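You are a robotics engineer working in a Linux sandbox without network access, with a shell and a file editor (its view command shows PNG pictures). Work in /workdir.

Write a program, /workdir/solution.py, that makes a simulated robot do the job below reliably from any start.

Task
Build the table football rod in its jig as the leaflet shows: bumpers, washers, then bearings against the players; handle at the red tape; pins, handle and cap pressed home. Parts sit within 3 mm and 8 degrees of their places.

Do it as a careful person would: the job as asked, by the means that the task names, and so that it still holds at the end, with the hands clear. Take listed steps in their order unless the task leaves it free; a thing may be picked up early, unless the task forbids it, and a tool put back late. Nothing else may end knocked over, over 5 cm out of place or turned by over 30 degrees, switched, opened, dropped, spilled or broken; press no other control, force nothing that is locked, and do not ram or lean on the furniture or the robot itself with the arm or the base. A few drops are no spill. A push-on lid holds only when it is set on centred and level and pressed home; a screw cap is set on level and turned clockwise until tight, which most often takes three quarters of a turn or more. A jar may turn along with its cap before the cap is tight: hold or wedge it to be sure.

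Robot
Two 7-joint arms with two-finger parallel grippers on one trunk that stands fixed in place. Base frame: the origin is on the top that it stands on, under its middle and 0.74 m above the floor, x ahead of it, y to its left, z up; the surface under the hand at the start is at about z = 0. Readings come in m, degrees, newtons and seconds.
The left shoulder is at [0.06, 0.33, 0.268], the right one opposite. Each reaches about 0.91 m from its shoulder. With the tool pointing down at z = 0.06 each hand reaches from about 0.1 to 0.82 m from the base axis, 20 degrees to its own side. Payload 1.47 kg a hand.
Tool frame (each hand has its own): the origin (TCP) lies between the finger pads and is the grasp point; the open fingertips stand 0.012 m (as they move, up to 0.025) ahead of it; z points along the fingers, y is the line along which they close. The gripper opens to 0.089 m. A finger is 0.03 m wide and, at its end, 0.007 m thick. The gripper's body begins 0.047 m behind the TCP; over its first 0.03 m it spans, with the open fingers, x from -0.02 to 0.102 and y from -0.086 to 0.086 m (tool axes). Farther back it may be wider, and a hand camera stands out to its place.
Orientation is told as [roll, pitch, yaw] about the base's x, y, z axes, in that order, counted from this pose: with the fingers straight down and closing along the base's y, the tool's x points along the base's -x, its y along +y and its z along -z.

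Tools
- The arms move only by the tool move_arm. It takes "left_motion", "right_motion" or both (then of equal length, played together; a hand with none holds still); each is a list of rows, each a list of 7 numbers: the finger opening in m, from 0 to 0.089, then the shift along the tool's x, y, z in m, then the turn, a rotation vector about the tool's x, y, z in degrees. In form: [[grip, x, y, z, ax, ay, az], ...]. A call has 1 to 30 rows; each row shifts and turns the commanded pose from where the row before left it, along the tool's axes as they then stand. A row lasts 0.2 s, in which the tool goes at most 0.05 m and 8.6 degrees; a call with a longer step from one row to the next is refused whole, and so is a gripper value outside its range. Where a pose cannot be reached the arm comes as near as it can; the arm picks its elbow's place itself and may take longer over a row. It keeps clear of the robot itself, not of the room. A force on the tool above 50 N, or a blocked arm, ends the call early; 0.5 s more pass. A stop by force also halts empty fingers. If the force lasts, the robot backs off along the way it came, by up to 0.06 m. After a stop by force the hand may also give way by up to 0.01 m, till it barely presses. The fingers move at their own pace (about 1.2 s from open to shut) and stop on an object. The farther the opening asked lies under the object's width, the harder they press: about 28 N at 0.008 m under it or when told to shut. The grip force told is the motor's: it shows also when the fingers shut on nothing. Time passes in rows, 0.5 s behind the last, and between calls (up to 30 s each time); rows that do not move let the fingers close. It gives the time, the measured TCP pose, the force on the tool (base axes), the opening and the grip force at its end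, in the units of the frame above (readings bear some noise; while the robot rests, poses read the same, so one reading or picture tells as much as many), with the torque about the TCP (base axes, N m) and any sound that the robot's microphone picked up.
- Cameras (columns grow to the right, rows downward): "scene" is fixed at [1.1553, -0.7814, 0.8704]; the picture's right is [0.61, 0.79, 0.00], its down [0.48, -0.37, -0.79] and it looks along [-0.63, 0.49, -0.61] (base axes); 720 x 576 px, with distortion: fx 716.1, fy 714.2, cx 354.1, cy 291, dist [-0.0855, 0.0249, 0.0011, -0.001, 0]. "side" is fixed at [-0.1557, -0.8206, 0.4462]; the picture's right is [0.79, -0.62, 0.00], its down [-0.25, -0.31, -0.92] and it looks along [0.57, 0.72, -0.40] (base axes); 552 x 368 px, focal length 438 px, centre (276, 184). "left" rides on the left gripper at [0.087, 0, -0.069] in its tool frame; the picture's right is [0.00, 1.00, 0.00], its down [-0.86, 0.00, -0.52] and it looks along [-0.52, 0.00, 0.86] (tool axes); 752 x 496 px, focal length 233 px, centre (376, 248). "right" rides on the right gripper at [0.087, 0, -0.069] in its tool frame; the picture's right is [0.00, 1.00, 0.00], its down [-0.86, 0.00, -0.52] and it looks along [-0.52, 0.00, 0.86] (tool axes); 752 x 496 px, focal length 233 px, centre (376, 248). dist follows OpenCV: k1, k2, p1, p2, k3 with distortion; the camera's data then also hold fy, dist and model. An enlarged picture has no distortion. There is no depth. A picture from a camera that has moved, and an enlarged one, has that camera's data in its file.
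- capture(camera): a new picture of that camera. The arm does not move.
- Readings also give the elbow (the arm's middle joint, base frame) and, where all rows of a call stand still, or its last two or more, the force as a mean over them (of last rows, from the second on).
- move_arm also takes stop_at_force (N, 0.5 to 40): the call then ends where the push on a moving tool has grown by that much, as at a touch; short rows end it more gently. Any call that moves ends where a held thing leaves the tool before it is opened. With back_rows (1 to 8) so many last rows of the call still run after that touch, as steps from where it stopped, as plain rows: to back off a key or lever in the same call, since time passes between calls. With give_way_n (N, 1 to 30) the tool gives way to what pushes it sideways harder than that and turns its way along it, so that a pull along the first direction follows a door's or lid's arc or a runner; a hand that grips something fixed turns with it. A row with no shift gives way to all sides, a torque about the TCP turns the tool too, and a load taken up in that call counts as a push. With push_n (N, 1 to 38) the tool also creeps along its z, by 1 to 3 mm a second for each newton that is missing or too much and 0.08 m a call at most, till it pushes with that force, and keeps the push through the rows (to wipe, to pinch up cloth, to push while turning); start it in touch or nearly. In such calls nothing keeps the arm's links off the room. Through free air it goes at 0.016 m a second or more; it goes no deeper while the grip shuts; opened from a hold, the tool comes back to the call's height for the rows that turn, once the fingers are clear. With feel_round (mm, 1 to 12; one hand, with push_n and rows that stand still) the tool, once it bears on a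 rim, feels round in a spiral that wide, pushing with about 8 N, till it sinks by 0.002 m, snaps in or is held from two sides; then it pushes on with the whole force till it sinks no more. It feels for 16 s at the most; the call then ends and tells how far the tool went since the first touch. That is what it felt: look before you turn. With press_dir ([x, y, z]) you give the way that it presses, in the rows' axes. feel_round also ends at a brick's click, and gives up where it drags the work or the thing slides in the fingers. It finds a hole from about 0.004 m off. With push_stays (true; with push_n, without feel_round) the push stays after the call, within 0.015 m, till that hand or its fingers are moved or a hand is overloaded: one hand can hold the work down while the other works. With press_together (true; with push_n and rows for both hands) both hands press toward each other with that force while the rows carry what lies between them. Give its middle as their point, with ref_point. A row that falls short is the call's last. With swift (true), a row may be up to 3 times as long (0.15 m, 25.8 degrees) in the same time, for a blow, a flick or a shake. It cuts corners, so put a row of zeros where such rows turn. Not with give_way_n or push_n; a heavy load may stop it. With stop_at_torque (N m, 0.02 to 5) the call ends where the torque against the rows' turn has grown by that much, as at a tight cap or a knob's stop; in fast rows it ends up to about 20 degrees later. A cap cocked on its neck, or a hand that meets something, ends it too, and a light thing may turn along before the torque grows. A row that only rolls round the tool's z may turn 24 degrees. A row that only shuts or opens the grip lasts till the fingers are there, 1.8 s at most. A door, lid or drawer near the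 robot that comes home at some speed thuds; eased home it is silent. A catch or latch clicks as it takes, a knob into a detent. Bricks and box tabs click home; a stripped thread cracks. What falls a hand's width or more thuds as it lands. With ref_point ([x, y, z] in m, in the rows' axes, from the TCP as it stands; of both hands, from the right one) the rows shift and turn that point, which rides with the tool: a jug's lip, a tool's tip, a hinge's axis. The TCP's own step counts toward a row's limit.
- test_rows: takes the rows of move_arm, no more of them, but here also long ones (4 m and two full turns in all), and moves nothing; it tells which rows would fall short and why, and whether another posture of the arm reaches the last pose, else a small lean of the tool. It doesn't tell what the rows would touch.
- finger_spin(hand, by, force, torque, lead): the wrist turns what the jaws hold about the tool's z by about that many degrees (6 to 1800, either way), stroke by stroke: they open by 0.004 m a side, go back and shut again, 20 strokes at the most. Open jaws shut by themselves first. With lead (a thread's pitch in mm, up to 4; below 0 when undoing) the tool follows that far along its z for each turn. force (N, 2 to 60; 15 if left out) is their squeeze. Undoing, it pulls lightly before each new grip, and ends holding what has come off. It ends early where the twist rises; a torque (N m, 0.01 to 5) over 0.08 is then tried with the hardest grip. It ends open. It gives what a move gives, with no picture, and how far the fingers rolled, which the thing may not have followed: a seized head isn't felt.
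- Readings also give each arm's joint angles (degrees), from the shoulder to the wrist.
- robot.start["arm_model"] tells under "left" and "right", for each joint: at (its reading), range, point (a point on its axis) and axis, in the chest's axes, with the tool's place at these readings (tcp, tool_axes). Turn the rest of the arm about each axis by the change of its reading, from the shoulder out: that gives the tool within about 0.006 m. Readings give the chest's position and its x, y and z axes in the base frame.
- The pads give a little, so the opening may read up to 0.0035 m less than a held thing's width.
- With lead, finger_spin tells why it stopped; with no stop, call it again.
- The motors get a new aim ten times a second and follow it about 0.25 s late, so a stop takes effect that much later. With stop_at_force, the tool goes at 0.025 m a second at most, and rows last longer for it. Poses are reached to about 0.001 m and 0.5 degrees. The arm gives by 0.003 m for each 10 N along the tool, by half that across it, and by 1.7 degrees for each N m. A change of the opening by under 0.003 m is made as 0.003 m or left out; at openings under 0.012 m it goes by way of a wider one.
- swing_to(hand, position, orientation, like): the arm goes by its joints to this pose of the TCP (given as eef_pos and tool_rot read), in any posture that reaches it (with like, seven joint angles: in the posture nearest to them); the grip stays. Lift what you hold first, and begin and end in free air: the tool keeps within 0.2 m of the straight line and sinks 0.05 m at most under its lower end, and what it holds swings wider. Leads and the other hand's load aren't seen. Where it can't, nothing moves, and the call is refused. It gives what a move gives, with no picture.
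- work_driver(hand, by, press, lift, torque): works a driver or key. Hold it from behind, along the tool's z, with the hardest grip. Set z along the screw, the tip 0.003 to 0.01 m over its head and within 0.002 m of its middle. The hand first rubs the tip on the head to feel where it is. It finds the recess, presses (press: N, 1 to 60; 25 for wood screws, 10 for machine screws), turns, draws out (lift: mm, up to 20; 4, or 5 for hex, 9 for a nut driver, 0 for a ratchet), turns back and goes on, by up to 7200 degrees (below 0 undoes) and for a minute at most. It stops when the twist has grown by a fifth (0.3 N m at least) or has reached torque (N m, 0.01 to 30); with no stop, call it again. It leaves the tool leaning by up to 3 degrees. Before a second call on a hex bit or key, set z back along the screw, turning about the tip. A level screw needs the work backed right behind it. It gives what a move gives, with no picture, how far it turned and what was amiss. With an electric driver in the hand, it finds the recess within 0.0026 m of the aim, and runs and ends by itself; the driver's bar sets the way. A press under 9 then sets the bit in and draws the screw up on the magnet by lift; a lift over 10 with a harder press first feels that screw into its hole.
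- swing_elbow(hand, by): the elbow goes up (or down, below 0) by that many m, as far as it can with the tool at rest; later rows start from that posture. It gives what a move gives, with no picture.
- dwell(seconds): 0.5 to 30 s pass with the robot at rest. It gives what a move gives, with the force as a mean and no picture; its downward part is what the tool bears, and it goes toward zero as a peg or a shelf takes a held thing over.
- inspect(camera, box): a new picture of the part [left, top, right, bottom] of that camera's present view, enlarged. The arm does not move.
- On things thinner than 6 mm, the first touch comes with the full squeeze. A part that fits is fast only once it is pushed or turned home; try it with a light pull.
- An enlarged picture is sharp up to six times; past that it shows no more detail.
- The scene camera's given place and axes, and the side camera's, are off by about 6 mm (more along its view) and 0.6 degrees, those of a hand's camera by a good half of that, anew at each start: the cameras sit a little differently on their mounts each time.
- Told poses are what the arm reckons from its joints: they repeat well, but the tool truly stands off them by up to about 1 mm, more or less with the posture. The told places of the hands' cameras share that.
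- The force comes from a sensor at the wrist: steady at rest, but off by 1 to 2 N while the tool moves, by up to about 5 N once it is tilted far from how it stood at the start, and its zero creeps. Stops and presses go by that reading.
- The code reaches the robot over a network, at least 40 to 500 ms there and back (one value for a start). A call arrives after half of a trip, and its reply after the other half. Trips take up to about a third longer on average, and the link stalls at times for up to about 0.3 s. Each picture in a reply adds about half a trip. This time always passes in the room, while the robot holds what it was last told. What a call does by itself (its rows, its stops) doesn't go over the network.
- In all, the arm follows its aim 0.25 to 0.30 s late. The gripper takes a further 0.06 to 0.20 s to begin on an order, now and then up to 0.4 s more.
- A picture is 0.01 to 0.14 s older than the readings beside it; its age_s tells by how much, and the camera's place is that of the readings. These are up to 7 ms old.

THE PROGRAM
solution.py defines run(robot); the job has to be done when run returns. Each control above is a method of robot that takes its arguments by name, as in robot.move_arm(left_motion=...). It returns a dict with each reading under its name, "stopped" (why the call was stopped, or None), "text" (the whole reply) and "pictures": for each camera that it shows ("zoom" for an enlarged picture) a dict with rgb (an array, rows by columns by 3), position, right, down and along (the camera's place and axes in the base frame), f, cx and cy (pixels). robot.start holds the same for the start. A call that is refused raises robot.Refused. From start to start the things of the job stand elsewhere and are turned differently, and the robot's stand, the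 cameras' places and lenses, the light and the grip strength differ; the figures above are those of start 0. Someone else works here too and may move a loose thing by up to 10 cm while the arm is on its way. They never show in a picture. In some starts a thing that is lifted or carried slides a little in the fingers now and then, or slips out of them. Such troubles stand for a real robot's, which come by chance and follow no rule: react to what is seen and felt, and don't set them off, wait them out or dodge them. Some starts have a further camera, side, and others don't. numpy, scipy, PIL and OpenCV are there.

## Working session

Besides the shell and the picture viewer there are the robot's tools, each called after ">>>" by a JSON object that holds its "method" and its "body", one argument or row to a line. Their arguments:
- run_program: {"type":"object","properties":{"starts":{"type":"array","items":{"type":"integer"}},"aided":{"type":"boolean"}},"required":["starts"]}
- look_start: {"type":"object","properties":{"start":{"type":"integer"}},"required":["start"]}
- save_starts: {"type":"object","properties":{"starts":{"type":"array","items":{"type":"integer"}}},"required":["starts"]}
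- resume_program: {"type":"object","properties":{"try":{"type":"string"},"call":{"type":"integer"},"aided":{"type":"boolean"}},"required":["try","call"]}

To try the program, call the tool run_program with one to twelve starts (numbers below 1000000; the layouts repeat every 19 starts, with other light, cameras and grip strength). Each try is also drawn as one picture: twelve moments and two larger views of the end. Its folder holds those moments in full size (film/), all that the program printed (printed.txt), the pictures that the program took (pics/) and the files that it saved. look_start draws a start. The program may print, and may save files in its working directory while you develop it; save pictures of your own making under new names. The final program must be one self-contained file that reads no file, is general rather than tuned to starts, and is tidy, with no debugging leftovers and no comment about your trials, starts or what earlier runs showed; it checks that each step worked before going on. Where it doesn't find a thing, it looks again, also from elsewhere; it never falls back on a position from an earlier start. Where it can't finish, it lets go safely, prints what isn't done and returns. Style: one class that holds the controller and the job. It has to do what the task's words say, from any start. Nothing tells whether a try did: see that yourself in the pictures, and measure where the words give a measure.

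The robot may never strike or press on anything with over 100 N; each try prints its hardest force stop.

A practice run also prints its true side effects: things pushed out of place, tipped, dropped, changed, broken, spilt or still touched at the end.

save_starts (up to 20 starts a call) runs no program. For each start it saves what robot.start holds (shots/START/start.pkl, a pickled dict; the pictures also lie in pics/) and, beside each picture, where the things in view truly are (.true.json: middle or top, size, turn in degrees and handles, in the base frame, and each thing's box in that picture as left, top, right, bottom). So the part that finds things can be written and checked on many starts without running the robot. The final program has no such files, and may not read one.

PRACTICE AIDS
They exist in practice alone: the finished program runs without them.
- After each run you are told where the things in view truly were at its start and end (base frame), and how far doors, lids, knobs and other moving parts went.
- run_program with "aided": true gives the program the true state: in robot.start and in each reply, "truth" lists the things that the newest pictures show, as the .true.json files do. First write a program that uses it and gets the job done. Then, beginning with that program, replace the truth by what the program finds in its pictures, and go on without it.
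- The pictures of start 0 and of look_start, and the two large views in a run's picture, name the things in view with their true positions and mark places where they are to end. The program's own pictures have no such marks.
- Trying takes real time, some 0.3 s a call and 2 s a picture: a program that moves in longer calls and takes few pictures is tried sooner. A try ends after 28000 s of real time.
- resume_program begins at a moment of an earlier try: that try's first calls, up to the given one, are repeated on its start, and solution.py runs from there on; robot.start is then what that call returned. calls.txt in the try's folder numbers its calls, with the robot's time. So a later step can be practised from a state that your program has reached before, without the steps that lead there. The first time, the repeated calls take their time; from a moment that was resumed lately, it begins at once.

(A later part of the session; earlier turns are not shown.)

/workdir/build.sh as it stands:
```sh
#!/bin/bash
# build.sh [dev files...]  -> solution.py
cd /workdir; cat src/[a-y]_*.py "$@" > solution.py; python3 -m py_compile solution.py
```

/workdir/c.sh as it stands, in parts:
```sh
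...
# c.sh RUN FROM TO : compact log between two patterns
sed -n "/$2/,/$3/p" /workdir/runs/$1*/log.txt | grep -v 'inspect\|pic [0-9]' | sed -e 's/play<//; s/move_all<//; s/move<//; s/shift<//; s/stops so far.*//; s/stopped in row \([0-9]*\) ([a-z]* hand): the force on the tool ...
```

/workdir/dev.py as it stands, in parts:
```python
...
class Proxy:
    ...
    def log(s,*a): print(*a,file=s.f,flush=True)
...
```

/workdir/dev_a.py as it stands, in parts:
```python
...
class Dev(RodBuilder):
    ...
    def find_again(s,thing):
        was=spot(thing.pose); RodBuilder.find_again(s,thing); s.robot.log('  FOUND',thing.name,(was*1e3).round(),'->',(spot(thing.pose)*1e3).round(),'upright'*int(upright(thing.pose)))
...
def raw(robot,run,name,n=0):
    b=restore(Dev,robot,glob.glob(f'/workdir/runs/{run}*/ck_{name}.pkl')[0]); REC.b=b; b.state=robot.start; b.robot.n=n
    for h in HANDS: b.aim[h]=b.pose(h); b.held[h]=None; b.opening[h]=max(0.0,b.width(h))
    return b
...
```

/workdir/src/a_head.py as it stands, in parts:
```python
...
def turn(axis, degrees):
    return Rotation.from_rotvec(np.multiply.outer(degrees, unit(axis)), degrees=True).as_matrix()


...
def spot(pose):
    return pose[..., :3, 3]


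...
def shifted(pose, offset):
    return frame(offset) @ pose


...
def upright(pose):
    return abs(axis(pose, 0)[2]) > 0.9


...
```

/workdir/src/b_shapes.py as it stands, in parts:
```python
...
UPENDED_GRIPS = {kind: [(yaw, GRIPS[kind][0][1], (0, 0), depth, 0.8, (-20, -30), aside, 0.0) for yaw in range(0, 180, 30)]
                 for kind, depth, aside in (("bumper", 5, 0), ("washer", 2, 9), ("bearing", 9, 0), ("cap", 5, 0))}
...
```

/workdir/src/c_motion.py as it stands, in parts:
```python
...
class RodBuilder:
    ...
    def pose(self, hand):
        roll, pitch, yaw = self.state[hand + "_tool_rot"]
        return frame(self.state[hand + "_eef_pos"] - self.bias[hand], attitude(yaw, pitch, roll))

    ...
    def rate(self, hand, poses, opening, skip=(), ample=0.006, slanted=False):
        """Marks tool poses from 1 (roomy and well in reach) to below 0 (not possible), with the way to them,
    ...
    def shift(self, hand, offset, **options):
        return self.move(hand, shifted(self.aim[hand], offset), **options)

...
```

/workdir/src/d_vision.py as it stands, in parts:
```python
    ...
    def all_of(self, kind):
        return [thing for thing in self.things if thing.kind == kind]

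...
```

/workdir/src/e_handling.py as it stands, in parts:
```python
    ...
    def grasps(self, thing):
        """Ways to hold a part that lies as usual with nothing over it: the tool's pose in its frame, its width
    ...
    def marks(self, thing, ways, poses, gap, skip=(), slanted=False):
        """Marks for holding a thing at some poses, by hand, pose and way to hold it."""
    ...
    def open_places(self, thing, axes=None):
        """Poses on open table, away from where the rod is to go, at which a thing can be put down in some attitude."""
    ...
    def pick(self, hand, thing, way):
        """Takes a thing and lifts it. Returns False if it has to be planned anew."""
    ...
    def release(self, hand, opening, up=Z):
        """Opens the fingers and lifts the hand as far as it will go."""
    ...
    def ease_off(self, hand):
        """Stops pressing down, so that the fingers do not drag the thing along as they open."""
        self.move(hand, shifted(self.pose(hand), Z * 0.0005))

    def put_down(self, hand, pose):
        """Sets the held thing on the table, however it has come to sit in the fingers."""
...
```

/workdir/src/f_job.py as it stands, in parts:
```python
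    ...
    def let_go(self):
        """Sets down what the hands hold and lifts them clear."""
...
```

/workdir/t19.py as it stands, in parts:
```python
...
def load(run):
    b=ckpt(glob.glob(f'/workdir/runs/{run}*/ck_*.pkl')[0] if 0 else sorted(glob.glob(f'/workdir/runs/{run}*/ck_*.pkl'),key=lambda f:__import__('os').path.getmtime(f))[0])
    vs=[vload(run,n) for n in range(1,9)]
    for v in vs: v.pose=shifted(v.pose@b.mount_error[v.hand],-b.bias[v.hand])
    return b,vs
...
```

```bash
cd /workdir && grep -n 'DROP\|STEP\|PLAN\|INHAND\|ROUND\|FOUND\|STOP' runs/077*/log.txt | cut -c1-170 | grep -v 'stop_at_force' | head -90
```

```text
2:  PLAN bumper 1 right direct 0.56 w26 dem0.00  tilt0
3:  PLAN bumper 2 right direct 0.56 w26 dem0.00  tilt0
38:  DROP bumper 2 [ 305. -512.   95.]
40:STEP bumpers Lost
62:  ROUND bumper 2 [ 305. -512.    0.] 0.08 v66-69 False m0.03
92:  ROUND bumper 2 [ 176. -593.   11.] 0.03 v72-75 True m0.69 [ 175.6 -592.7   11. ] h32 x-90 z0
94:  FOUND bumper 2 [ 305. -512.   95.] -> [ 176. -593.   11.] upright
95:  PLAN bumper 1 right direct 0.56 w26 dem0.00  tilt0
96:  PLAN bumper 2 right direct 1.05 w26 dem0.00  tilt15
122:  INHAND bumper ok [-2.5 -0.5  2.7] 3.8
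138:  INHAND bumper SLID [ 2.2 -0.1 -5. ] 23.7
159:  INHAND bumper ok [ 0.5  0.2 -0.4] 0.2
166:STEP bumpers False snaps 3
167:  PLAN bumper 1 right direct 0.56 w26 dem0.00  tilt0
168:  PLAN bumper 2 right direct 0.97 w26 dem0.00  tilt15
201:  INHAND bumper ok [-1.  -0.1  0.8] 0.3
218:  INHAND bumper SLID [-7.3  1.7  0.5] 15.6
239:  INHAND bumper ok [ 1.1 -0.1 -0.7] 0.5
246:STEP bumpers False snaps 3
247:  PLAN bumper 1 right direct 0.56 w26 dem0.00  tilt0
248:  PLAN bumper 2 right direct 1.04 w26 dem0.00  tilt15
281:  INHAND bumper ok [-1.2 -0.6  2.7] 0.4
299:  INHAND bumper ok [-0.2 -0.  -2.1] 2.5
308:  PLAN bumper 1 right via [440.   0.  13.] 0.55 w26 dem0.00  tilt0
336:  INHAND bumper ok [-0.9  0.2  0.4] 0.4
343:  PLAN bumper 1 left direct 1.16 w26 dem0.00  tilt15
380:  INHAND bumper ok [-0.4  0.1  0. ] 0.5
392:  INHAND bumper ok [ 0.6  0.3 -0.2] 0.3
439:STEP bumpers True snaps 3
441:  PLAN washer 1 right direct 0.66 w29 dem0.00  tilt0
442:  PLAN washer 2 right direct 0.66 w29 dem0.00  tilt0
471:  DROP washer 1 [ 307. -505.   96.]
473:STEP washers Lost
495:  ROUND washer 1 [ 307. -505.    0.] 0.08 v97-100 True m0.85 [ 198.  -547.6    2.5] h-149 x-90 z0
497:  FOUND washer 1 [ 307. -505.   96.] -> [ 198. -548.    3.] upright
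498:  PLAN washer 1 right direct 0.94 w29 dem0.10  tilt15
499:  PLAN washer 2 right direct 0.66 w29 dem0.00  tilt0
514:988 1314s play<move_all<move<shift<pick  R p[193.1, -551.8, 32.8] r[0.1, -29.9, 29.7] F[-1.9, -0.1, 7.1] w19.2/2  STOP stopped in row 2 (right hand): the force on the
515:STEP washers Lost
535:  ROUND washer 1 [ 196. -550.    0.] 0.08 v102-105 True m0.78 [ 202.9 -545.8    2.5] h122 x-90 z0
537:  FOUND washer 1 [ 196. -550.    6.] -> [ 203. -546.    3.] upright
538:  PLAN washer 1 right direct 0.86 w29 dem0.10  tilt150
539:  PLAN washer 2 right direct 0.66 w29 dem0.00  tilt0
557:1018 1356s play<move_all<move<shift<pick  R p[200.3, -549.9, 40.8] r[0.1, -30.0, 61.5] F[-0.7, 0.4, -0.4] w17.6/0  STOP stopped in row 3 (right hand): the held thing 
558:STEP washers Lost
578:  ROUND washer 1 [ 202. -545.    0.] 0.08 v107-110 True m0.78 [ 204.1 -539.9    2.5] h127 x-90 z0
580:  FOUND washer 1 [ 202. -545.   12.] -> [ 204. -540.    3.] upright
581:  PLAN washer 1 right direct 0.86 w29 dem0.10  tilt120
582:  PLAN washer 2 right direct 0.66 w29 dem0.00  tilt0
607:  DROP washer 1 [ 299. -512.   96.]
609:STEP washers Lost
629:  ROUND washer 1 [ 299. -512.    0.] 0.08 v112-115 True m0.89 [ 283.5 -472.8   14.5] h11 x0 z90
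631:  FOUND washer 1 [ 299. -512.   96.] -> [ 283. -473.   15.] 
632:  PLAN washer 1 right via [140.   0.  14.] 0.24 w29 dem0.41 pinch tilt0
633:  PLAN washer 2 right direct 0.66 w29 dem0.00  tilt0
660:  INHAND washer ok [0.4 0.2 0.1] 0.1
677:  INHAND washer ok [ 0.   0.  -0.3] 0.1
686:  PLAN washer 1 right via [440.   0.  14.] 0.22 w5 dem0.28 pinch tilt0
722:  INHAND washer ok [ 0.9  0.3 -0.3] 0.3
729:  PLAN washer 1 left direct 1.05 w29 dem0.00  tilt15
772:  INHAND washer ok [-0.2  0.3 -0.7] 0.6
784:  INHAND washer ok [0.3 0.2 0.1] 0.1
830:STEP washers True snaps 3
832:  PLAN bearing 1 right direct 1.20 w39 dem0.00  tilt0
833:  PLAN bearing 2 right direct 1.20 w39 dem0.00  tilt0
861:  DROP bearing 2 [ 313. -501.   96.]
863:STEP bearings Lost
886:  ROUND bearing 2 [ 313. -501.    0.] 0.08 v129-132 True m0.75 [ 275.1 -583.9   14. ] h141 x-90 z0
888:  FOUND bearing 2 [ 313. -501.   96.] -> [ 275. -584.   14.] upright
889:  PLAN bearing 1 right direct 1.20 w39 dem0.00  tilt0
890:  PLAN bearing 2 right direct 1.05 w39 dem0.00  tilt15
920:  INHAND bearing ok [-0.3  0.3 -4.3] 0.5
931:  INHAND bearing ok [-0.2 -0.1  0.2] 0.2
940:  PLAN bearing 2 right via [140.   0.  14.] 1.16 w39 dem0.00  tilt90
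981:  INHAND bearing ok [-0.6  0.1  0.5] 0.7
988:  PLAN bearing 2 left direct 1.05 w39 dem0.00  tilt15
1034:  INHAND bearing ok [ 0.1  0.2 -0.1] 0.3
1045:  INHAND bearing ok [-0.2  0.2  0. ] 0.2
1094:STEP bearings True snaps 3
1096:  PLAN handle 1 right direct 0.72 w30 dem0.00  tilt0
1117:  DROP handle 1 [ 316. -587.   96.]
1119:STEP handle and cap Lost
1145:  ROUND handle 1 [ 316. -587.    0.] 0.08 v146-149 True m0.79 [ 337.5 -576.5   14.8] h89 x0 z90
1147:  FOUND handle 1 [ 316. -587.   96.] -> [ 337. -576.   15.] 
1148:  PLAN handle 1 right direct 1.20 w30 dem0.00  tilt0
1175:  INHAND handle ok [-0.7  0.3  1.6] 0.6
1208:  INHAND handle ok [ 0.   0.2 -0.3] 0.4
1217:  PLAN cap 1 right via [440.   0.  11.] 0.39 w22 dem0.00  tilt0
1244:  INHAND cap ok [-0.6  0.1  0.6] 0.1
1251:  PLAN cap 1 right direct 1.02 w22 dem0.06  tilt0
```

```bash
cd /workdir && sed -n '500,515p;540,558p;583,600p' runs/077*/log.txt | sed -e 's/play<//; s/move_all<//; s/move<//; s/shift<//; s/stops so far.*//' | cut -c1-210
```

```text
977 1300s set_grip<pick<fetch<thread  R p[310.3, -497.9, 155.2] r[-0.2, -23.1, -120.0] F[-0.2, 0.3, 0.0] w49.2/0   
978 1302s swing<travel<pick<fetch<thread  R p[237.1, -510.0, 99.9] r[-6.0, -11.9, 138.7] F[-0.5, 0.1, -0.5] w49.2/0 q[-47, -21, -2, 159, 5, 54, -10]  
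979 1304s swing<travel<pick<fetch<thread  R p[195.1, -550.1, 78.1] r[0.3, -29.9, 30.5] F[-0.6, 0.2, 0.3] w49.2/0 q[-80, -17, 2, 163, 38, 51, 42]  
980 1304s travel<pick<fetch<thread  R p[195.4, -550.0, 78.3] r[0.2, -29.8, 30.9] F[-0.6, 0.2, 0.2] w49.2/0   
981 inspect right enlarge<enlarge<snap<look_at<pick
   pic 101
   fit washer v[101] m0.93 [197.1, -548.0, 2.5] h-149.0 d [-0.9, -0.4, 0.0] [0.0, 0.0, 0.2]
   fit washer v[101] m0.93 [197.1, -548.0, 2.5] h-150.2 d [0.6, -0.4, 0.0] [0.0, 0.0, -1.0]
982 1306s settle<pick  R p[194.2, -550.0, 58.8] r[0.2, -29.9, 29.7] F[-0.5, 0.0, 0.3] w49.2/0   
983 1308s pick {'stop_at_force': 4.0} R p[194.2, -550.3, 46.5] r[0.2, -29.9, 29.7] F[-0.5, 0.1, 0.1] w49.2/0   
984 1308s settle<pick  R p[194.1, -550.2, 46.6] r[0.2, -29.9, 29.7] F[-0.5, 0.2, 0.1] w49.2/0   
985 1310s pick {'stop_at_force': 4.0} R p[194.1, -549.7, 28.4] r[0.2, -29.9, 29.7] F[-0.7, 0.0, 0.0] w49.2/0   
986 1311s settle<pick  R p[194.0, -549.7, 28.5] r[0.2, -29.9, 29.7] F[-0.6, 0.1, 0.0] w49.2/0   
987 1313s set_grip<pick<fetch<thread  R p[194.0, -550.7, 29.6] r[0.0, -29.9, 29.8] F[-0.7, 1.1, 4.0] w29.1/27   
988 1314s pick  R p[193.1, -551.8, 32.8] r[0.1, -29.9, 29.7] F[-1.9, -0.1, 7.1] w19.2/2  STOP stopped in row 2 (right hand): the force on the tool passed its limit at 50 N (the readings are from after the stop)
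STEP washers Lost
1004 1340s set_grip<pick<fetch<thread  R p[200.4, -556.7, 154.9] r[-0.1, -23.1, 120.1] F[-0.7, 0.1, -0.5] w49.2/0   
1005 1342s swing<travel<pick<fetch<thread  R p[201.2, -549.4, 78.4] r[0.3, -29.9, 61.8] F[-0.9, 0.2, 0.0] w49.2/0 q[-70, -7, -3, 153, 24, 59, 28]  
1006 1342s travel<pick<fetch<thread  R p[201.3, -549.2, 78.5] r[0.2, -29.8, 61.9] F[-0.7, 0.1, 0.0] w49.2/0   
1007 inspect right enlarge<enlarge<snap<look_at<pick
   pic 106
   fit washer v[106] m0.95 [202.0, -546.7, 2.5] h121.4 d [-0.9, -0.9, 0.0] [0.0, 0.0, -0.7]
   fit washer v[106] m0.95 [202.0, -546.7, 2.5] h130.8 d [0.6, -0.9, 0.0] [-0.0, -0.0, 0.7]
1008 1344s settle<pick  R p[200.3, -550.1, 58.5] r[0.1, -29.8, 61.5] F[-0.5, -0.1, 0.0] w49.2/0   
1009 1345s pick {'stop_at_force': 4.0} R p[200.3, -550.5, 46.2] r[0.2, -29.8, 61.5] F[-0.6, 0.3, -0.1] w49.2/0   
1010 1346s settle<pick  R p[200.2, -550.5, 46.3] r[0.1, -29.8, 61.5] F[-0.8, 0.3, -0.2] w49.2/0   
1011 1347s settle  R p[200.8, -549.4, 46.6] r[0.2, -29.8, 61.5] F[-0.7, 0.3, 0.2] w49.2/0   
1012 1348s settle  R p[200.8, -549.5, 46.7] r[0.1, -29.8, 61.5] F[-0.8, 0.3, 0.0] w49.2/0   
1013 1348s settle  R p[200.3, -550.5, 46.7] r[0.1, -29.8, 61.5] F[-0.6, 0.1, 0.0] w49.2/0   
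1014 1349s settle  R p[200.3, -550.4, 46.6] r[0.1, -29.8, 61.5] F[-0.4, 0.1, 0.1] w49.2/0   
1015 1351s pick {'stop_at_force': 4.0} R p[200.4, -550.1, 28.8] r[0.2, -29.8, 61.5] F[-0.6, 0.2, -0.3] w49.2/0   
1016 1352s settle<pick  R p[200.4, -550.2, 28.9] r[0.1, -29.8, 61.5] F[-0.6, 0.2, -0.4] w49.2/0   
1017 1354s set_grip<pick<fetch<thread  R p[200.5, -551.5, 31.0] r[-0.1, -30.0, 61.5] F[-1.1, -0.6, 5.1] w26.8/16   
1018 1356s pick  R p[200.3, -549.9, 40.8] r[0.1, -30.0, 61.5] F[-0.7, 0.4, -0.4] w17.6/0  STOP stopped in row 3 (right hand): the held thing left the tool; the commanded pose is now the measured one 
STEP washers Lost
1034 1382s set_grip<pick<fetch<thread  R p[207.2, -551.8, 155.1] r[0.1, -23.2, 120.2] F[-0.7, 0.3, -0.6] w48.8/0   
1035 1383s swing<travel<pick<fetch<thread  R p[207.0, -541.2, 78.4] r[-0.2, -30.0, 157.6] F[-0.3, 0.5, -1.0] w48.8/0 q[-51, -2, 5, 147, -12, 64, -15]  
1036 1383s travel<pick<fetch<thread  R p[207.0, -541.3, 78.6] r[-0.1, -29.9, 157.5] F[-0.5, 0.2, -0.7] w48.8/0   
1037 inspect right enlarge<enlarge<snap<look_at<pick
   pic 111
   fit washer v[111] m0.95 [204.8, -539.7, 2.5] h126.8 d [0.7, 0.2, 0.0] [0.0, 0.0, -0.6]
   fit washer v[111] m0.94 [204.8, -539.8, 2.5] h119.1 d [0.7, 0.1, 0.0] [-0.0, -0.0, -0.3]
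1038 1385s settle<pick  R p[207.9, -541.0, 58.9] r[-0.1, -29.8, 156.9] F[-0.7, 0.1, -0.7] w48.8/0   
1039 1386s settle  R p[207.9, -540.9, 59.0] r[-0.1, -29.8, 157.0] F[-0.7, 0.0, -0.7] w48.8/0   
1040 1386s settle  R p[208.9, -541.4, 57.7] r[-0.1, -29.8, 157.0] F[-0.8, 0.1, -0.4] w48.8/0   
1041 1387s settle  R p[208.0, -541.8, 58.4] r[-0.1, -29.8, 156.9] F[-0.7, 0.3, -0.5] w48.8/0   
1042 1388s settle  R p[208.5, -541.7, 58.3] r[-0.1, -29.8, 157.0] F[-0.6, 0.5, -0.4] w48.8/0   
1043 1389s settle  R p[208.5, -541.7, 58.3] r[-0.1, -29.8, 157.0] F[-0.6, 0.5, -0.6] w48.8/0   
1044 1390s settle  R p[207.6, -541.3, 58.3] r[-0.1, -29.8, 156.9] F[-0.6, 0.3, -0.5] w48.8/0   
1045 1391s pick {'stop_at_force': 4.0} R p[208.0, -541.3, 46.6] r[-0.1, -29.8, 156.9] F[-0.7, 0.2, -0.7] w48.8/0   
1046 1392s settle<pick  R p[208.0, -541.3, 46.7] r[-0.1, -29.8, 157.0] F[-0.5, 0.2, -0.7] w48.8/0   
1047 1394s pick {'stop_at_force': 4.0} R p[207.9, -541.5, 28.8] r[-0.1, -29.8, 156.9] F[-0.7, 0.3, -0.5] w48.8/0   
1048 1395s settle<pick  R p[208.0, -541.5, 28.9] r[-0.1, -29.8, 156.9] F[-0.8, 0.5, -0.4] w48.8/0   
```

```bash
cd /workdir && sed -n '97,166p' runs/077*/log.txt | sed -e 's/play<//; s/move_all<//; s/move<//; s/shift<//; s/stops so far.*//' | grep -v 'inspect\|pic ' | cut -c1-190
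```

```text
675 901s set_grip<pick<fetch<thread  R p[168.4, -593.8, 154.6] r[0.1, -23.1, -0.1] F[-0.2, -0.2, 0.0] w46.4/0   
676 904s swing<travel<pick<fetch<thread  R p[182.6, -593.2, 80.1] r[-0.1, -20.1, -178.1] F[0.2, -0.1, -0.3] w46.4/0 q[-54, -10, -1, 155, -22, 49, -40]  
677 905s travel<pick<fetch<thread  R p[182.3, -593.1, 80.2] r[-0.1, -20.0, -178.2] F[-0.3, 0.1, -0.3] w46.4/0   
   fit bumper v[76] m0.90 [176.4, -592.6, 11.0] h31.1 d [0.8, 0.1, 0.0] [0.0, -0.0, -0.7]
   fit bumper v[76] m0.90 [176.4, -592.6, 11.0] h31.1 d [0.8, 0.1, 0.0] [0.0, -0.0, -0.7]
679 906s settle<pick  R p[183.3, -592.6, 60.8] r[0.0, -20.0, -178.7] F[-0.1, 0.0, -0.5] w46.4/0   
680 908s pick {'stop_at_force': 4.0} R p[183.5, -592.4, 48.4] r[0.0, -20.0, -178.7] F[-0.1, -0.1, -0.3] w46.4/0   
681 909s settle<pick  R p[183.6, -592.4, 48.6] r[0.0, -20.0, -178.7] F[-0.3, 0.0, 0.0] w46.4/0   
682 910s settle  R p[183.6, -592.4, 48.5] r[0.0, -20.0, -178.7] F[-0.2, -0.1, -0.2] w46.4/0   
683 912s pick {'stop_at_force': 4.0} R p[183.1, -592.8, 30.5] r[0.0, -20.0, -178.7] F[-0.1, -0.2, -0.5] w46.4/0   
684 913s settle<pick  R p[183.1, -592.8, 30.6] r[0.0, -20.0, -178.7] F[-0.1, -0.3, -0.4] w46.4/0   
685 914s set_grip<pick<fetch<thread  R p[183.1, -592.8, 30.6] r[0.0, -20.0, -178.7] F[-0.1, -0.1, -0.4] w24.8/6   
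686 915s pick  R p[182.8, -592.3, 42.6] r[0.0, -20.0, -178.7] F[-0.3, -0.1, -1.0] w24.8/5   
687 916s pick  R p[182.7, -592.2, 80.6] r[0.0, -19.9, -178.7] F[-0.3, -0.1, -0.7] w24.8/5   
688 918s glide<glide  R p[188.0, -585.2, 96.9] r[-23.0, -16.8, -159.3] F[-0.5, -0.2, -0.9] w24.8/6   
689 919s glide<glide  R p[216.9, -566.6, 121.9] r[-40.4, 2.9, -145.3] F[-0.1, 0.5, -0.7] w24.8/6   
690 920s glide<glide  R p[261.4, -551.2, 110.4] r[-47.3, 32.7, -137.4] F[-0.6, -0.3, -0.5] w24.8/6   
691 922s glide<glide  R p[310.1, -544.2, 102.7] r[-37.8, 65.2, -125.4] F[-0.7, -0.2, -0.4] w24.8/6   
692 923s travel<carry<carry<thread  R p[309.8, -543.9, 102.6] r[-38.0, 65.2, -125.7] F[-0.7, -0.2, -0.3] w24.8/6   
   fit bumper v[77] m0.80 [307.6, -524.6, 94.5] h89.6 d [-0.7, -0.3, 0.7] [0.0, 0.2, -0.0]
   fit bumper v[77] m0.89 [306.8, -523.3, 92.3] h90.7 d [-2.5, -0.5, 2.7] [0.0, 3.2, -0.1]
  INHAND bumper ok [-2.5 -0.5  2.7] 3.8
   fit gleam v[77] m0.62 [308.7, -70.3, 45.5] h90.0 d [0.0, -0.1, 0.0] [-0.0, -0.0, 0.0]
694 924s bring<thread {'stop_at_force': 5.0} R p[310.8, -550.5, 79.6] r[-44.2, 67.8, -132.3] F[-0.5, -0.3, -0.4] w24.8/6   
695 925s settle<bring  R p[310.7, -550.3, 79.7] r[-44.2, 67.7, -132.2] F[-0.6, -0.2, -0.5] w24.8/6   
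696 926s settle  R p[311.7, -550.7, 79.8] r[-44.2, 67.8, -132.2] F[-0.6, -0.3, -0.4] w24.8/6   
697 927s settle  R p[311.6, -550.8, 79.8] r[-44.2, 67.7, -132.2] F[-0.5, -0.1, -0.5] w24.8/5   
698 929s bring<thread {'stop_at_force': 5.0} R p[311.4, -545.9, 54.6] r[-44.2, 67.8, -132.3] F[-0.5, -0.4, -0.3] w24.8/5   
699 930s settle<bring  R p[311.4, -546.1, 54.8] r[-44.1, 67.7, -132.2] F[-0.4, -0.3, -0.2] w24.8/6   
700 930s settle  R p[311.4, -546.1, 54.8] r[-44.2, 67.7, -132.2] F[-0.6, -0.3, -0.2] w24.8/6   
701 931s settle  R p[310.8, -547.1, 54.9] r[-44.1, 67.7, -132.2] F[-0.6, -0.3, -0.2] w24.8/6   
702 932s settle  R p[311.2, -546.4, 54.7] r[-44.2, 67.7, -132.2] F[-0.4, -0.5, -0.2] w24.8/6   
703 936s thread {'stop_at_force': 6.0} R p[311.7, -531.8, 55.1] r[-44.0, 67.7, -132.0] F[-0.7, -3.0, -0.6] w24.4/5   
   fit bumper v[78] m0.36 [308.4, -510.9, 44.7] h89.9 d [-1.5, -0.2, 0.1] [0.0, 0.3, -0.0]
   fit bumper v[78] m0.89 [309.8, -514.8, 49.4] h96.6 d [3.1, -0.1, -3.8] [0.0, 0.3, 0.0]
  INHAND bumper SLID [ 2.2 -0.1 -5. ] 23.7
705 938s thread  R p[311.9, -545.8, 55.3] r[-44.1, 67.7, -132.2] F[-0.8, 0.0, -0.2] w24.4/6   
706 938s thread  R p[311.3, -544.3, 104.5] r[-44.0, 67.7, -132.1] F[-0.5, 0.0, -0.5] w24.4/5   
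707 941s glide<glide  R p[311.2, -544.4, 146.1] r[-44.1, 67.7, -132.1] F[-0.5, -0.3, -0.1] w24.4/5   
708 942s glide<glide  R p[348.4, -469.6, 130.5] r[-54.1, 41.2, -131.6] F[-0.4, 0.0, -0.7] w24.4/5   
709 944s glide<glide  R p[366.4, -394.9, 118.5] r[-51.6, 15.8, -125.1] F[-0.4, -0.1, -0.8] w24.4/5   
710 946s glide<glide  R p[370.5, -322.3, 108.7] r[-43.3, -4.7, -122.1] F[-0.3, -0.1, -0.4] w24.4/5   
711 947s glide<glide  R p[361.1, -249.5, 103.4] r[-28.4, -18.3, -125.6] F[-0.4, 0.4, -0.4] w24.4/6   
712 948s swing<glide<glide<travel<put_down  R p[361.2, -249.5, 103.3] r[-28.5, -18.2, -125.6] F[0.0, 0.1, -0.5] w24.4/5 q[7, 7, 2, 130, 8, 75, -45]  
713 950s glide<glide  R p[336.8, -176.2, 102.0] r[-10.8, -21.0, -133.6] F[0.2, 0.0, -0.4] w24.4/5   
714 952s glide<glide  R p[293.3, -106.2, 104.8] r[1.7, -13.9, -140.8] F[0.0, 0.1, -0.5] w24.4/5   
715 953s swing<glide<glide<travel<put_down  R p[294.0, -105.6, 104.4] r[1.6, -13.9, -140.8] F[0.2, -0.2, -0.5] w24.4/5 q[39, -6, 5, 144, 0, 56, 5]  
716 955s glide<glide  R p[227.4, -44.1, 110.2] r[5.1, -2.4, -144.9] F[-0.2, 0.1, -0.2] w24.4/5   
717 956s glide<glide  R p[138.2, -2.5, 119.0] r[0.0, 7.6, -149.0] F[-0.3, 0.1, -0.3] w24.4/6   
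718 958s swing<glide<glide<travel<put_down  R p[138.4, -1.5, 119.1] r[-0.1, 7.5, -148.9] F[0.1, 0.0, -0.4] w24.4/5 q[76, -19, 3, 157, -8, 37, 54]  
719 959s glide<glide  R p[138.1, -1.9, 79.3] r[0.0, 7.5, -148.9] F[-0.2, 0.2, -0.3] w24.4/5   
720 960s travel<put_down<put_aside<thread  R p[138.0, -1.8, 79.6] r[-0.1, 7.5, -148.9] F[-0.2, 0.2, -0.3] w24.4/5   
   fit bumper v[79] m0.90 [139.9, -0.0, 61.8] h163.9 d [0.5, 0.2, -0.4] [-0.0, -0.2, -0.0]
   fit bumper v[79] m0.65 [138.7, -0.7, 59.7] h130.0 d [-1.0, 0.3, 0.0] [-0.0, -0.0, -0.0]
  INHAND bumper ok [ 0.5  0.2 -0.4] 0.2
722 961s put_down  R p[138.0, -1.5, 36.7] r[0.0, 7.5, -148.9] F[-0.4, 0.1, -0.2] w24.4/5   
723 963s put_down {'stop_at_force': 2.0} R p[138.3, -2.3, 27.3] r[-0.1, 7.5, -148.9] F[-0.2, 0.3, -0.1] w24.4/6  STOP stopped in row 8 (right hand): the force on the tool changed by as much 
724 964s ease_off<put_down  R p[138.3, -2.1, 28.3] r[-0.1, 7.5, -148.9] F[-0.2, 0.0, -0.1] w24.4/5   
725 965s set_grip<release<put_down<put_aside  R p[138.2, -2.1, 28.2] r[-0.1, 7.5, -148.9] F[-0.1, 0.1, -0.1] w36.4/0   
726 966s release  R p[138.4, -2.3, 43.2] r[-0.1, 7.6, -148.9] F[0.0, -0.2, 0.1] w36.4/0   
727 967s release  R p[138.7, -2.6, 78.3] r[-0.2, 7.6, -148.9] F[-0.1, 0.0, 0.0] w36.4/0   
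STEP bumpers False snaps 3
```

```bash
cd /workdir; ls runs | tr '\n' ' ' | cut -c1-2500
```

```text
002_start1 003_start0 004_start0 005_start0 006_start0 007_start0 008_start0 009_start0 010_start14 010_start20 010_start37 010_start4 012_start0 013_start0 014_start0 015_start0 016_start0 017_start0 018_start0 019_start1 019_start105 019_start106 019_start111 019_start16 019_start6 020_start0 021_start0 022_start0 023_start0 024_start0 025_start0 026_start0 027_start0 028_start0 029_start0 030_start0 031_start0 032_start0 033_start0 034_start0 035_start0 036_start0 037_start0 038_start0 039_start0 040_start0 041_start0 042_start0 043_start0 044_start0 045_start0 046_start0 047_start0 048_start0 049_start0 050_start201 050_start202 050_start204 050_start213 051_start204 052_start204 052_start211 052_start213 052_start215 053_start218 053_start219 053_start230 053_start234 054_start229 054_start232 054_start233 054_start237 054_start238 054_start249 055_start229 056_start229 057_start267 057_start269 057_start271 057_start272 057_start275 057_start282 058_start275 059_start282 060_start282 061_start287 061_start289 061_start292 061_start293 061_start295 061_start296 061_start297 062_start289 063_start293 064_start282 065_start282 066_start285 066_start298 066_start299 066_start300 066_start302 066_start303 067_start285 068_start282 069_start282 070_start282 071_start282 072_start282 073_start282 074_start282 075_start282 076_start282 077_start285 
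```

```bash
cd /workdir && ls runs/066_start285 | grep -v '^v[0-9]\|^ck_' ; ls runs/066_start285/film; cat runs/066_start285/printed.txt | head; python3 - <<'E'
import json,glob
f=sorted(glob.glob('shots/*/pics/*scene*.true.json'))[0]; print(f)
d=json.load(open(f)); 
d=d if isinstance(d,list) else d.get('things',d)
for x in d: print(str(x)[:260])
E
```

```text
calls.txt
end.pkl
film
film.png
fits.pkl
log.txt
pics
printed.txt
solution.py
00_0s.png
01_49s.png
02_100s.png
03_163s.png
04_252s.png
05_346s.png
06_533s.png
07_693s.png
08_855s.png
09_1053s.png
10_1231s.png
11_1509s.png
player 2 Lost
rod again
All parts are on their seats and pressed, but 4 of 5 push fits were heard to snap.
shots/0/pics/000_scene.true.json
{'name': 'football player', 'centre': [0.297, 0.191, 0.013], 'size': [0.04, 0.118, 0.026], 'yaw': -80.0, 'tilt': 0, 'foot_top_z': [0.0, 0.026], 'box': [442, 229, 492, 258]}
{'name': 'player chest', 'centre': [0.409, -0.06, 0.007], 'size': [0.04, 0.04, 0.014], 'yaw': 160.0, 'tilt': 0, 'foot_top_z': [0.0, 0.014], 'box': [401, 309, 428, 329]}
{'name': 'football player', 'centre': [0.39, 0.269, 0.013], 'size': [0.04, 0.118, 0.026], 'yaw': -92.0, 'tilt': 0, 'foot_top_z': [0.0, 0.026], 'box': [501, 234, 547, 267]}
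{'name': 'player chest', 'centre': [0.125, 0.084, 0.007], 'size': [0.04, 0.04, 0.014], 'yaw': 155.0, 'tilt': 0, 'foot_top_z': [0.0, 0.014], 'box': [368, 222, 390, 237]}
{'name': 'football player', 'centre': [0.366, 0.362, 0.013], 'size': [0.04, 0.118, 0.026], 'yaw': -84.0, 'tilt': 0, 'foot_top_z': [0.0, 0.026], 'box': [519, 217, 567, 245]}
{'name': 'player chest', 'centre': [0.454, -0.184, 0.007], 'size': [0.04, 0.04, 0.014], 'yaw': 79.0, 'tilt': 0, 'foot_top_z': [0.0, 0.014], 'box': [364, 347, 395, 372]}
{'name': 'player rod', 'centre': [0.188, -0.07, 0.022], 'size': [0.015, 0.015, 0.88], 'yaw': 90.0, 'tilt': 90, 'foot_top_z': [0.014, 0.029], 'box': [143, 193, 490, 353]}
{'name': 'rod bumper', 'centre': [0.405, -0.27, 0.019], 'size': [0.026, 0.026, 0.022], 'yaw': 90.0, 'tilt': 90, 'foot_top_z': [0.006, 0.032], 'box': [315, 350, 334, 368]}
{'name': 'rod bumper', 'centre': [0.473, -0.27, 0.019], 'size': [0.026, 0.026, 0.022], 'yaw': 90.0, 'tilt': 90, 'foot_top_z': [0.006, 0.032], 'box': [338, 371, 358, 391]}
{'name': 'rod washer', 'centre': [0.405, -0.318, 0.021], 'size': [0.029, 0.029, 0.005], 'yaw': 90.0, 'tilt': 90, 'foot_top_z': [0.006, 0.035], 'box': [295, 363, 307, 379]}
{'name': 'rod washer', 'centre': [0.473, -0.318, 0.021], 'size': [0.029, 0.029, 0.005], 'yaw': 90.0, 'tilt': 90, 'foot_top_z': [0.006, 0.035], 'box': [318, 385, 331, 402]}
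{'name': 'rod bearing', 'centre': [0.405, -0.366, 0.025], 'size': [0.039, 0.039, 0.028], 'yaw': -126.0, 'tilt': 90, 'foot_top_z': [0.006, 0.045], 'box': [265, 367, 291, 395]}
{'name': 'rod bearing', 'centre': [0.473, -0.366, 0.025], 'size': [0.039, 0.039, 0.028], 'yaw': -126.0, 'tilt': 90, 'foot_top_z': [0.006, 0.045], 'box': [287, 390, 314, 419]}
{'name': 'end cap', 'centre': [0.473, -0.439, 0.017], 'size': [0.022, 0.022, 0.022], 'yaw': -90.0, 'tilt': 90, 'foot_top_z': [0.006, 0.028], 'box': [253, 419, 272, 438]}
{'name': 'push pin', 'centre': [0.572, -0.318, 0.004], 'size': [0.012, 0.012, 0.037], 'yaw': 173.0, 'tilt': 82, 'foot_top_z': [-0.004, 0.013], 'box': [354, 428, 370, 445]}
{'name': 'push pin', 'centre': [0.611, -0.364, 0.004], 'size': [0.012, 0.012, 0.037], 'yaw': 61.0, 'tilt': 82, 'foot_top_z': [-0.004, 0.013], 'box': [341, 462, 365, 469]}
```

View /workdir/runs/066_start285/film.png

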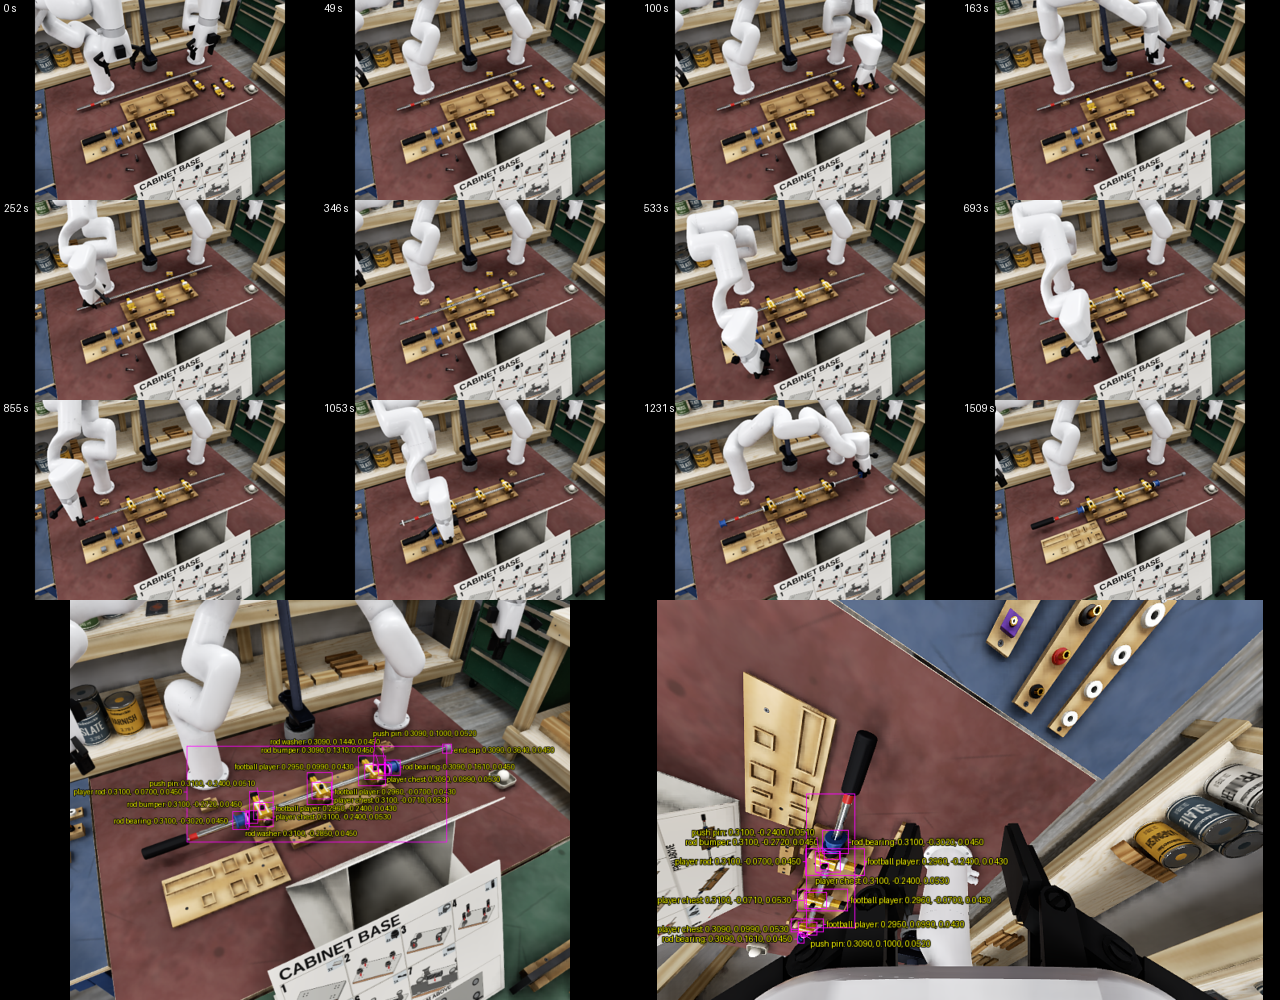

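```bash
cd /workdir && grep CHECKPOINT runs/077*/log.txt | tr '\n' ';'; sed -n 1,60p src/b_sight.py | grep -n -A14 'def finger_pieces'; grep -n -A12 'def finger_pieces' src/*.py | cut -c1-170; tail -3 runs/077*/calls.txt | cut -c1-200
```

```text
CHECKPOINT ck_bumpers 607;CHECKPOINT ck_round69 656;CHECKPOINT ck_round75 674;CHECKPOINT ck_washers 933;CHECKPOINT ck_round100 976;CHECKPOINT ck_round105 1003;CHECKPOINT ck_round110 1033;CHECKPOINT ck_round115 1070;CHECKPOINT ck_bearings 1221;CHECKPOINT ck_round132 1264;CHECKPOINT ck_handle_and_cap 1422;CHECKPOINT ck_round149 1461;CHECKPOINT ck_round160 1591;CHECKPOINT ck_last_look 1668;CHECKPOINT end 1683;src/b_sight.py:299:def finger_pieces(opening):
src/b_sight.py-300-    """The fingers as they hide things from the hand's own camera."""
src/b_sight.py-301-    half, tip = opening / 2 / MM, tip_reach(opening) / MM
src/b_sight.py-302-    return [block("black", x, (sign * near, sign * far), z) for sign in (-1, 1) for x, near, far, z in (
src/b_sight.py-303-        (15.5, half - 0.3, half + 7.5, (tip - 40, tip + 0.5)), (10, half, half + 14.5, (tip - 44, tip - 7)),
src/b_sight.py-304-        (17, half + 1, half + 30, (tip - 70, tip - 34)))]
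src/b_sight.py-305-
src/b_sight.py-306-
src/b_sight.py-307-def make_view(picture, pose, hidden, hand=None):
src/b_sight.py-308-    smooth = cv2.GaussianBlur(picture["rgb"], (0, 0), 0.9).astype(np.float32)
src/b_sight.py-309-    return SimpleNamespace(smooth=smooth, tones=tone(smooth), f=picture["f"], pose=pose, hidden=hidden,
src/b_sight.py-310-                           hand=hand, names=None,
src/b_sight.py-311-                           centre=np.array([picture["cx"], picture["cy"]]) - 0.5,
1681 2234.7 s swing_to
1682 2236.6 s swing_to
1683 2237.4 s move_arm
```

```bash
cd /workdir && cat > dev_t.py <<'E'
def run(robot):
    b=raw(robot,'077','round100',976); rng=np.random.default_rng(1); out=[]
    th=[t for t in b.all_of('washer') if upright(t.pose)][0]
    for aside,floor,depth in ((11,0.0,3),(9,0.0,2.2),(11,0.5,3)):
        UPENDED_GRIPS['washer']=[(yaw,29,(0,0),depth,floor,(-30,),aside,0.0) for yaw in range(0,180,30)]
        for k in range(4):
            ways=b.grasps(th); marks=b.marks(th,ways,[th.pose],0.005)[1,0]
            good=[w for w,m in zip(ways,marks) if m>0.6*marks.max()]; way=good[rng.integers(len(good))]
            b.robot.log('VARIANT',aside,floor,depth,len(ways),(spot(th.pose@way.pose)*1e3).round(1))
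            try:
                ok=b.pick('right',th,way)
                if ok:
                    was=th.pose
                    b.shift('right',-Z*0.044,step=.01); b.shift('right',-Z*0.008,step=.0015,stop_at_force=2.0); b.ease_off('right'); b.release('right',0.041)
                    th.pose=shifted(was,(spot(th.pose)-spot(was))*[1,1,0])
            except Lost:
                ok='lost'; b.let_go(); b.find_again(th)
            out.append(ok); b.robot.log('RESULT',ok)
            if not upright(th.pose): print(out); return
    print(out)
E
./build.sh dev.py dev_a.py dev_t.py
```

```text
(no output)
```

>>> {"method": "resume_program", "body": {
  "try": "077_start285",
  "call": 976
}}

```text
start 285: the program ran to its end; ended at 1336 s after 34 calls; force stops 0; side effects: none; picture: runs/078_start285/film.png
truly, at the start (base frame, m): football player middle [0.297, 0.191, 0.013], turned -80.0 degrees; player chest middle [0.409, -0.06, 0.007], turned 160.0 degrees; football player middle [0.39, 0.269, 0.013], turned -92.0 degrees; player chest middle [0.125, 0.084, 0.007], turned 155.0 degrees; football player middle [0.366, 0.362, 0.013], turned -84.0 degrees; player chest middle [0.454, -0.184, 0.007], turned 79.0 degrees; player rod middle [0.188, -0.07, 0.022], turned 90.0 degrees; rod bumper middle [0.405, -0.27, 0.019], turned 90.0 degrees; rod bumper middle [0.473, -0.27, 0.019], turned 90.0 degrees; rod washer middle [0.405, -0.318, 0.021], turned 90.0 degrees; rod washer middle [0.473, -0.318, 0.021], turned 90.0 degrees; rod bearing middle [0.405, -0.366, 0.025], turned -126.0 degrees; rod bearing middle [0.473, -0.366, 0.025], turned -126.0 degrees; end cap middle [0.473, -0.439, 0.017], turned -90.0 degrees; push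 pin middle [0.572, -0.318, 0.004], turned 173.0 degrees; push pin middle [0.611, -0.364, 0.004], turned 61.0 degrees
truly, at the end (base frame, m): football player middle [0.296, -0.071, 0.043], turned -90.0 degrees; player chest middle [0.31, -0.071, 0.053], turned 90.0 degrees; football player middle [0.295, -0.241, 0.043], turned -90.0 degrees; player chest middle [0.31, 0.099, 0.053], turned 90.0 degrees; football player middle [0.297, 0.099, 0.043], turned -90.0 degrees; player chest middle [0.31, -0.241, 0.053], turned 90.0 degrees; player rod middle [0.31, -0.071, 0.045], turned 0.0 degrees; rod bumper middle [0.148, -0.512, 0.013], turned -37.0 degrees; rod bumper middle [0.31, 0.13, 0.045], turned 0.0 degrees; rod washer middle [0.015, -0.584, 0.015], turned 21.0 degrees; rod washer middle [0.473, -0.318, 0.021], turned 90.0 degrees; rod bearing middle [0.405, -0.366, 0.025], turned -126.0 degrees; rod bearing middle [0.473, -0.366, 0.025], turned -126.0 degrees; end cap middle [0.473, -0.439, 0.017], turned -90.0 degrees; push pin middle [0.31, 0.099, 0.052], turned -61.0 degrees; push pin middle [0.309, -0.241, 0.051], turned -75.0 degrees
[False]
```

```bash
cd /workdir && cat > dev_t.py <<'E'
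def run(robot):
    b=raw(robot,'066_start285','washers',751); rng=np.random.default_rng(1); out=[]
    th=b.all_of('washer')[0]
    ways=[w for w in b.grasps(th) if w.exact]; marks=b.marks(th,ways,[th.pose],0.005)[1,0]
    while not b.pick('right',th,ways[marks.argmax()]): pass
    places=b.open_places(th,turn(Y,45.0)); places=np.concatenate([places,b.open_places(th,turn(Y,-45.0))])
    m=b.rate('right',shifted(places,Z*.003)@b.held['right'][1],0.05); b.put_down('right',places[m.argmax()]); b.find_again(th)
    if not upright(th.pose): print('not flat'); return
    for aside,floor,depth in ((11,0.0,3),(9,0.8,2),(9,0.0,2.2),(11,0.5,3)):
        UPENDED_GRIPS['washer']=[(yaw,29,(0,0),depth,floor,(-30,),aside,0.0) for yaw in range(0,180,30)]
        for k in range(4):
            ways=b.grasps(th); marks=b.marks(th,ways,[th.pose],0.005)[1,0]
            good=[w for w,m in zip(ways,marks) if m>0.6*marks.max()]; way=good[rng.integers(len(good))]
            b.robot.log('VARIANT',aside,floor,depth,len(ways),(spot(th.pose@way.pose)*1e3).round(1))
            try:
                ok=b.pick('right',th,way)
                if ok:
                    was=th.pose
                    b.shift('right',-Z*0.044,step=.01); b.shift('right',-Z*0.008,step=.0015,stop_at_force=2.0); b.ease_off('right'); b.release('right',0.041)
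                    th.pose=shifted(was,(spot(th.pose)-spot(was))*[1,1,0])
            except Lost:
                ok='lost'; b.let_go(); b.find_again(th)
            out.append(ok); b.robot.log('RESULT',ok)
            if not upright(th.pose): print(out); return
    print(out)
E
./build.sh dev.py dev_a.py dev_t.py
```

```text
(no output)
```

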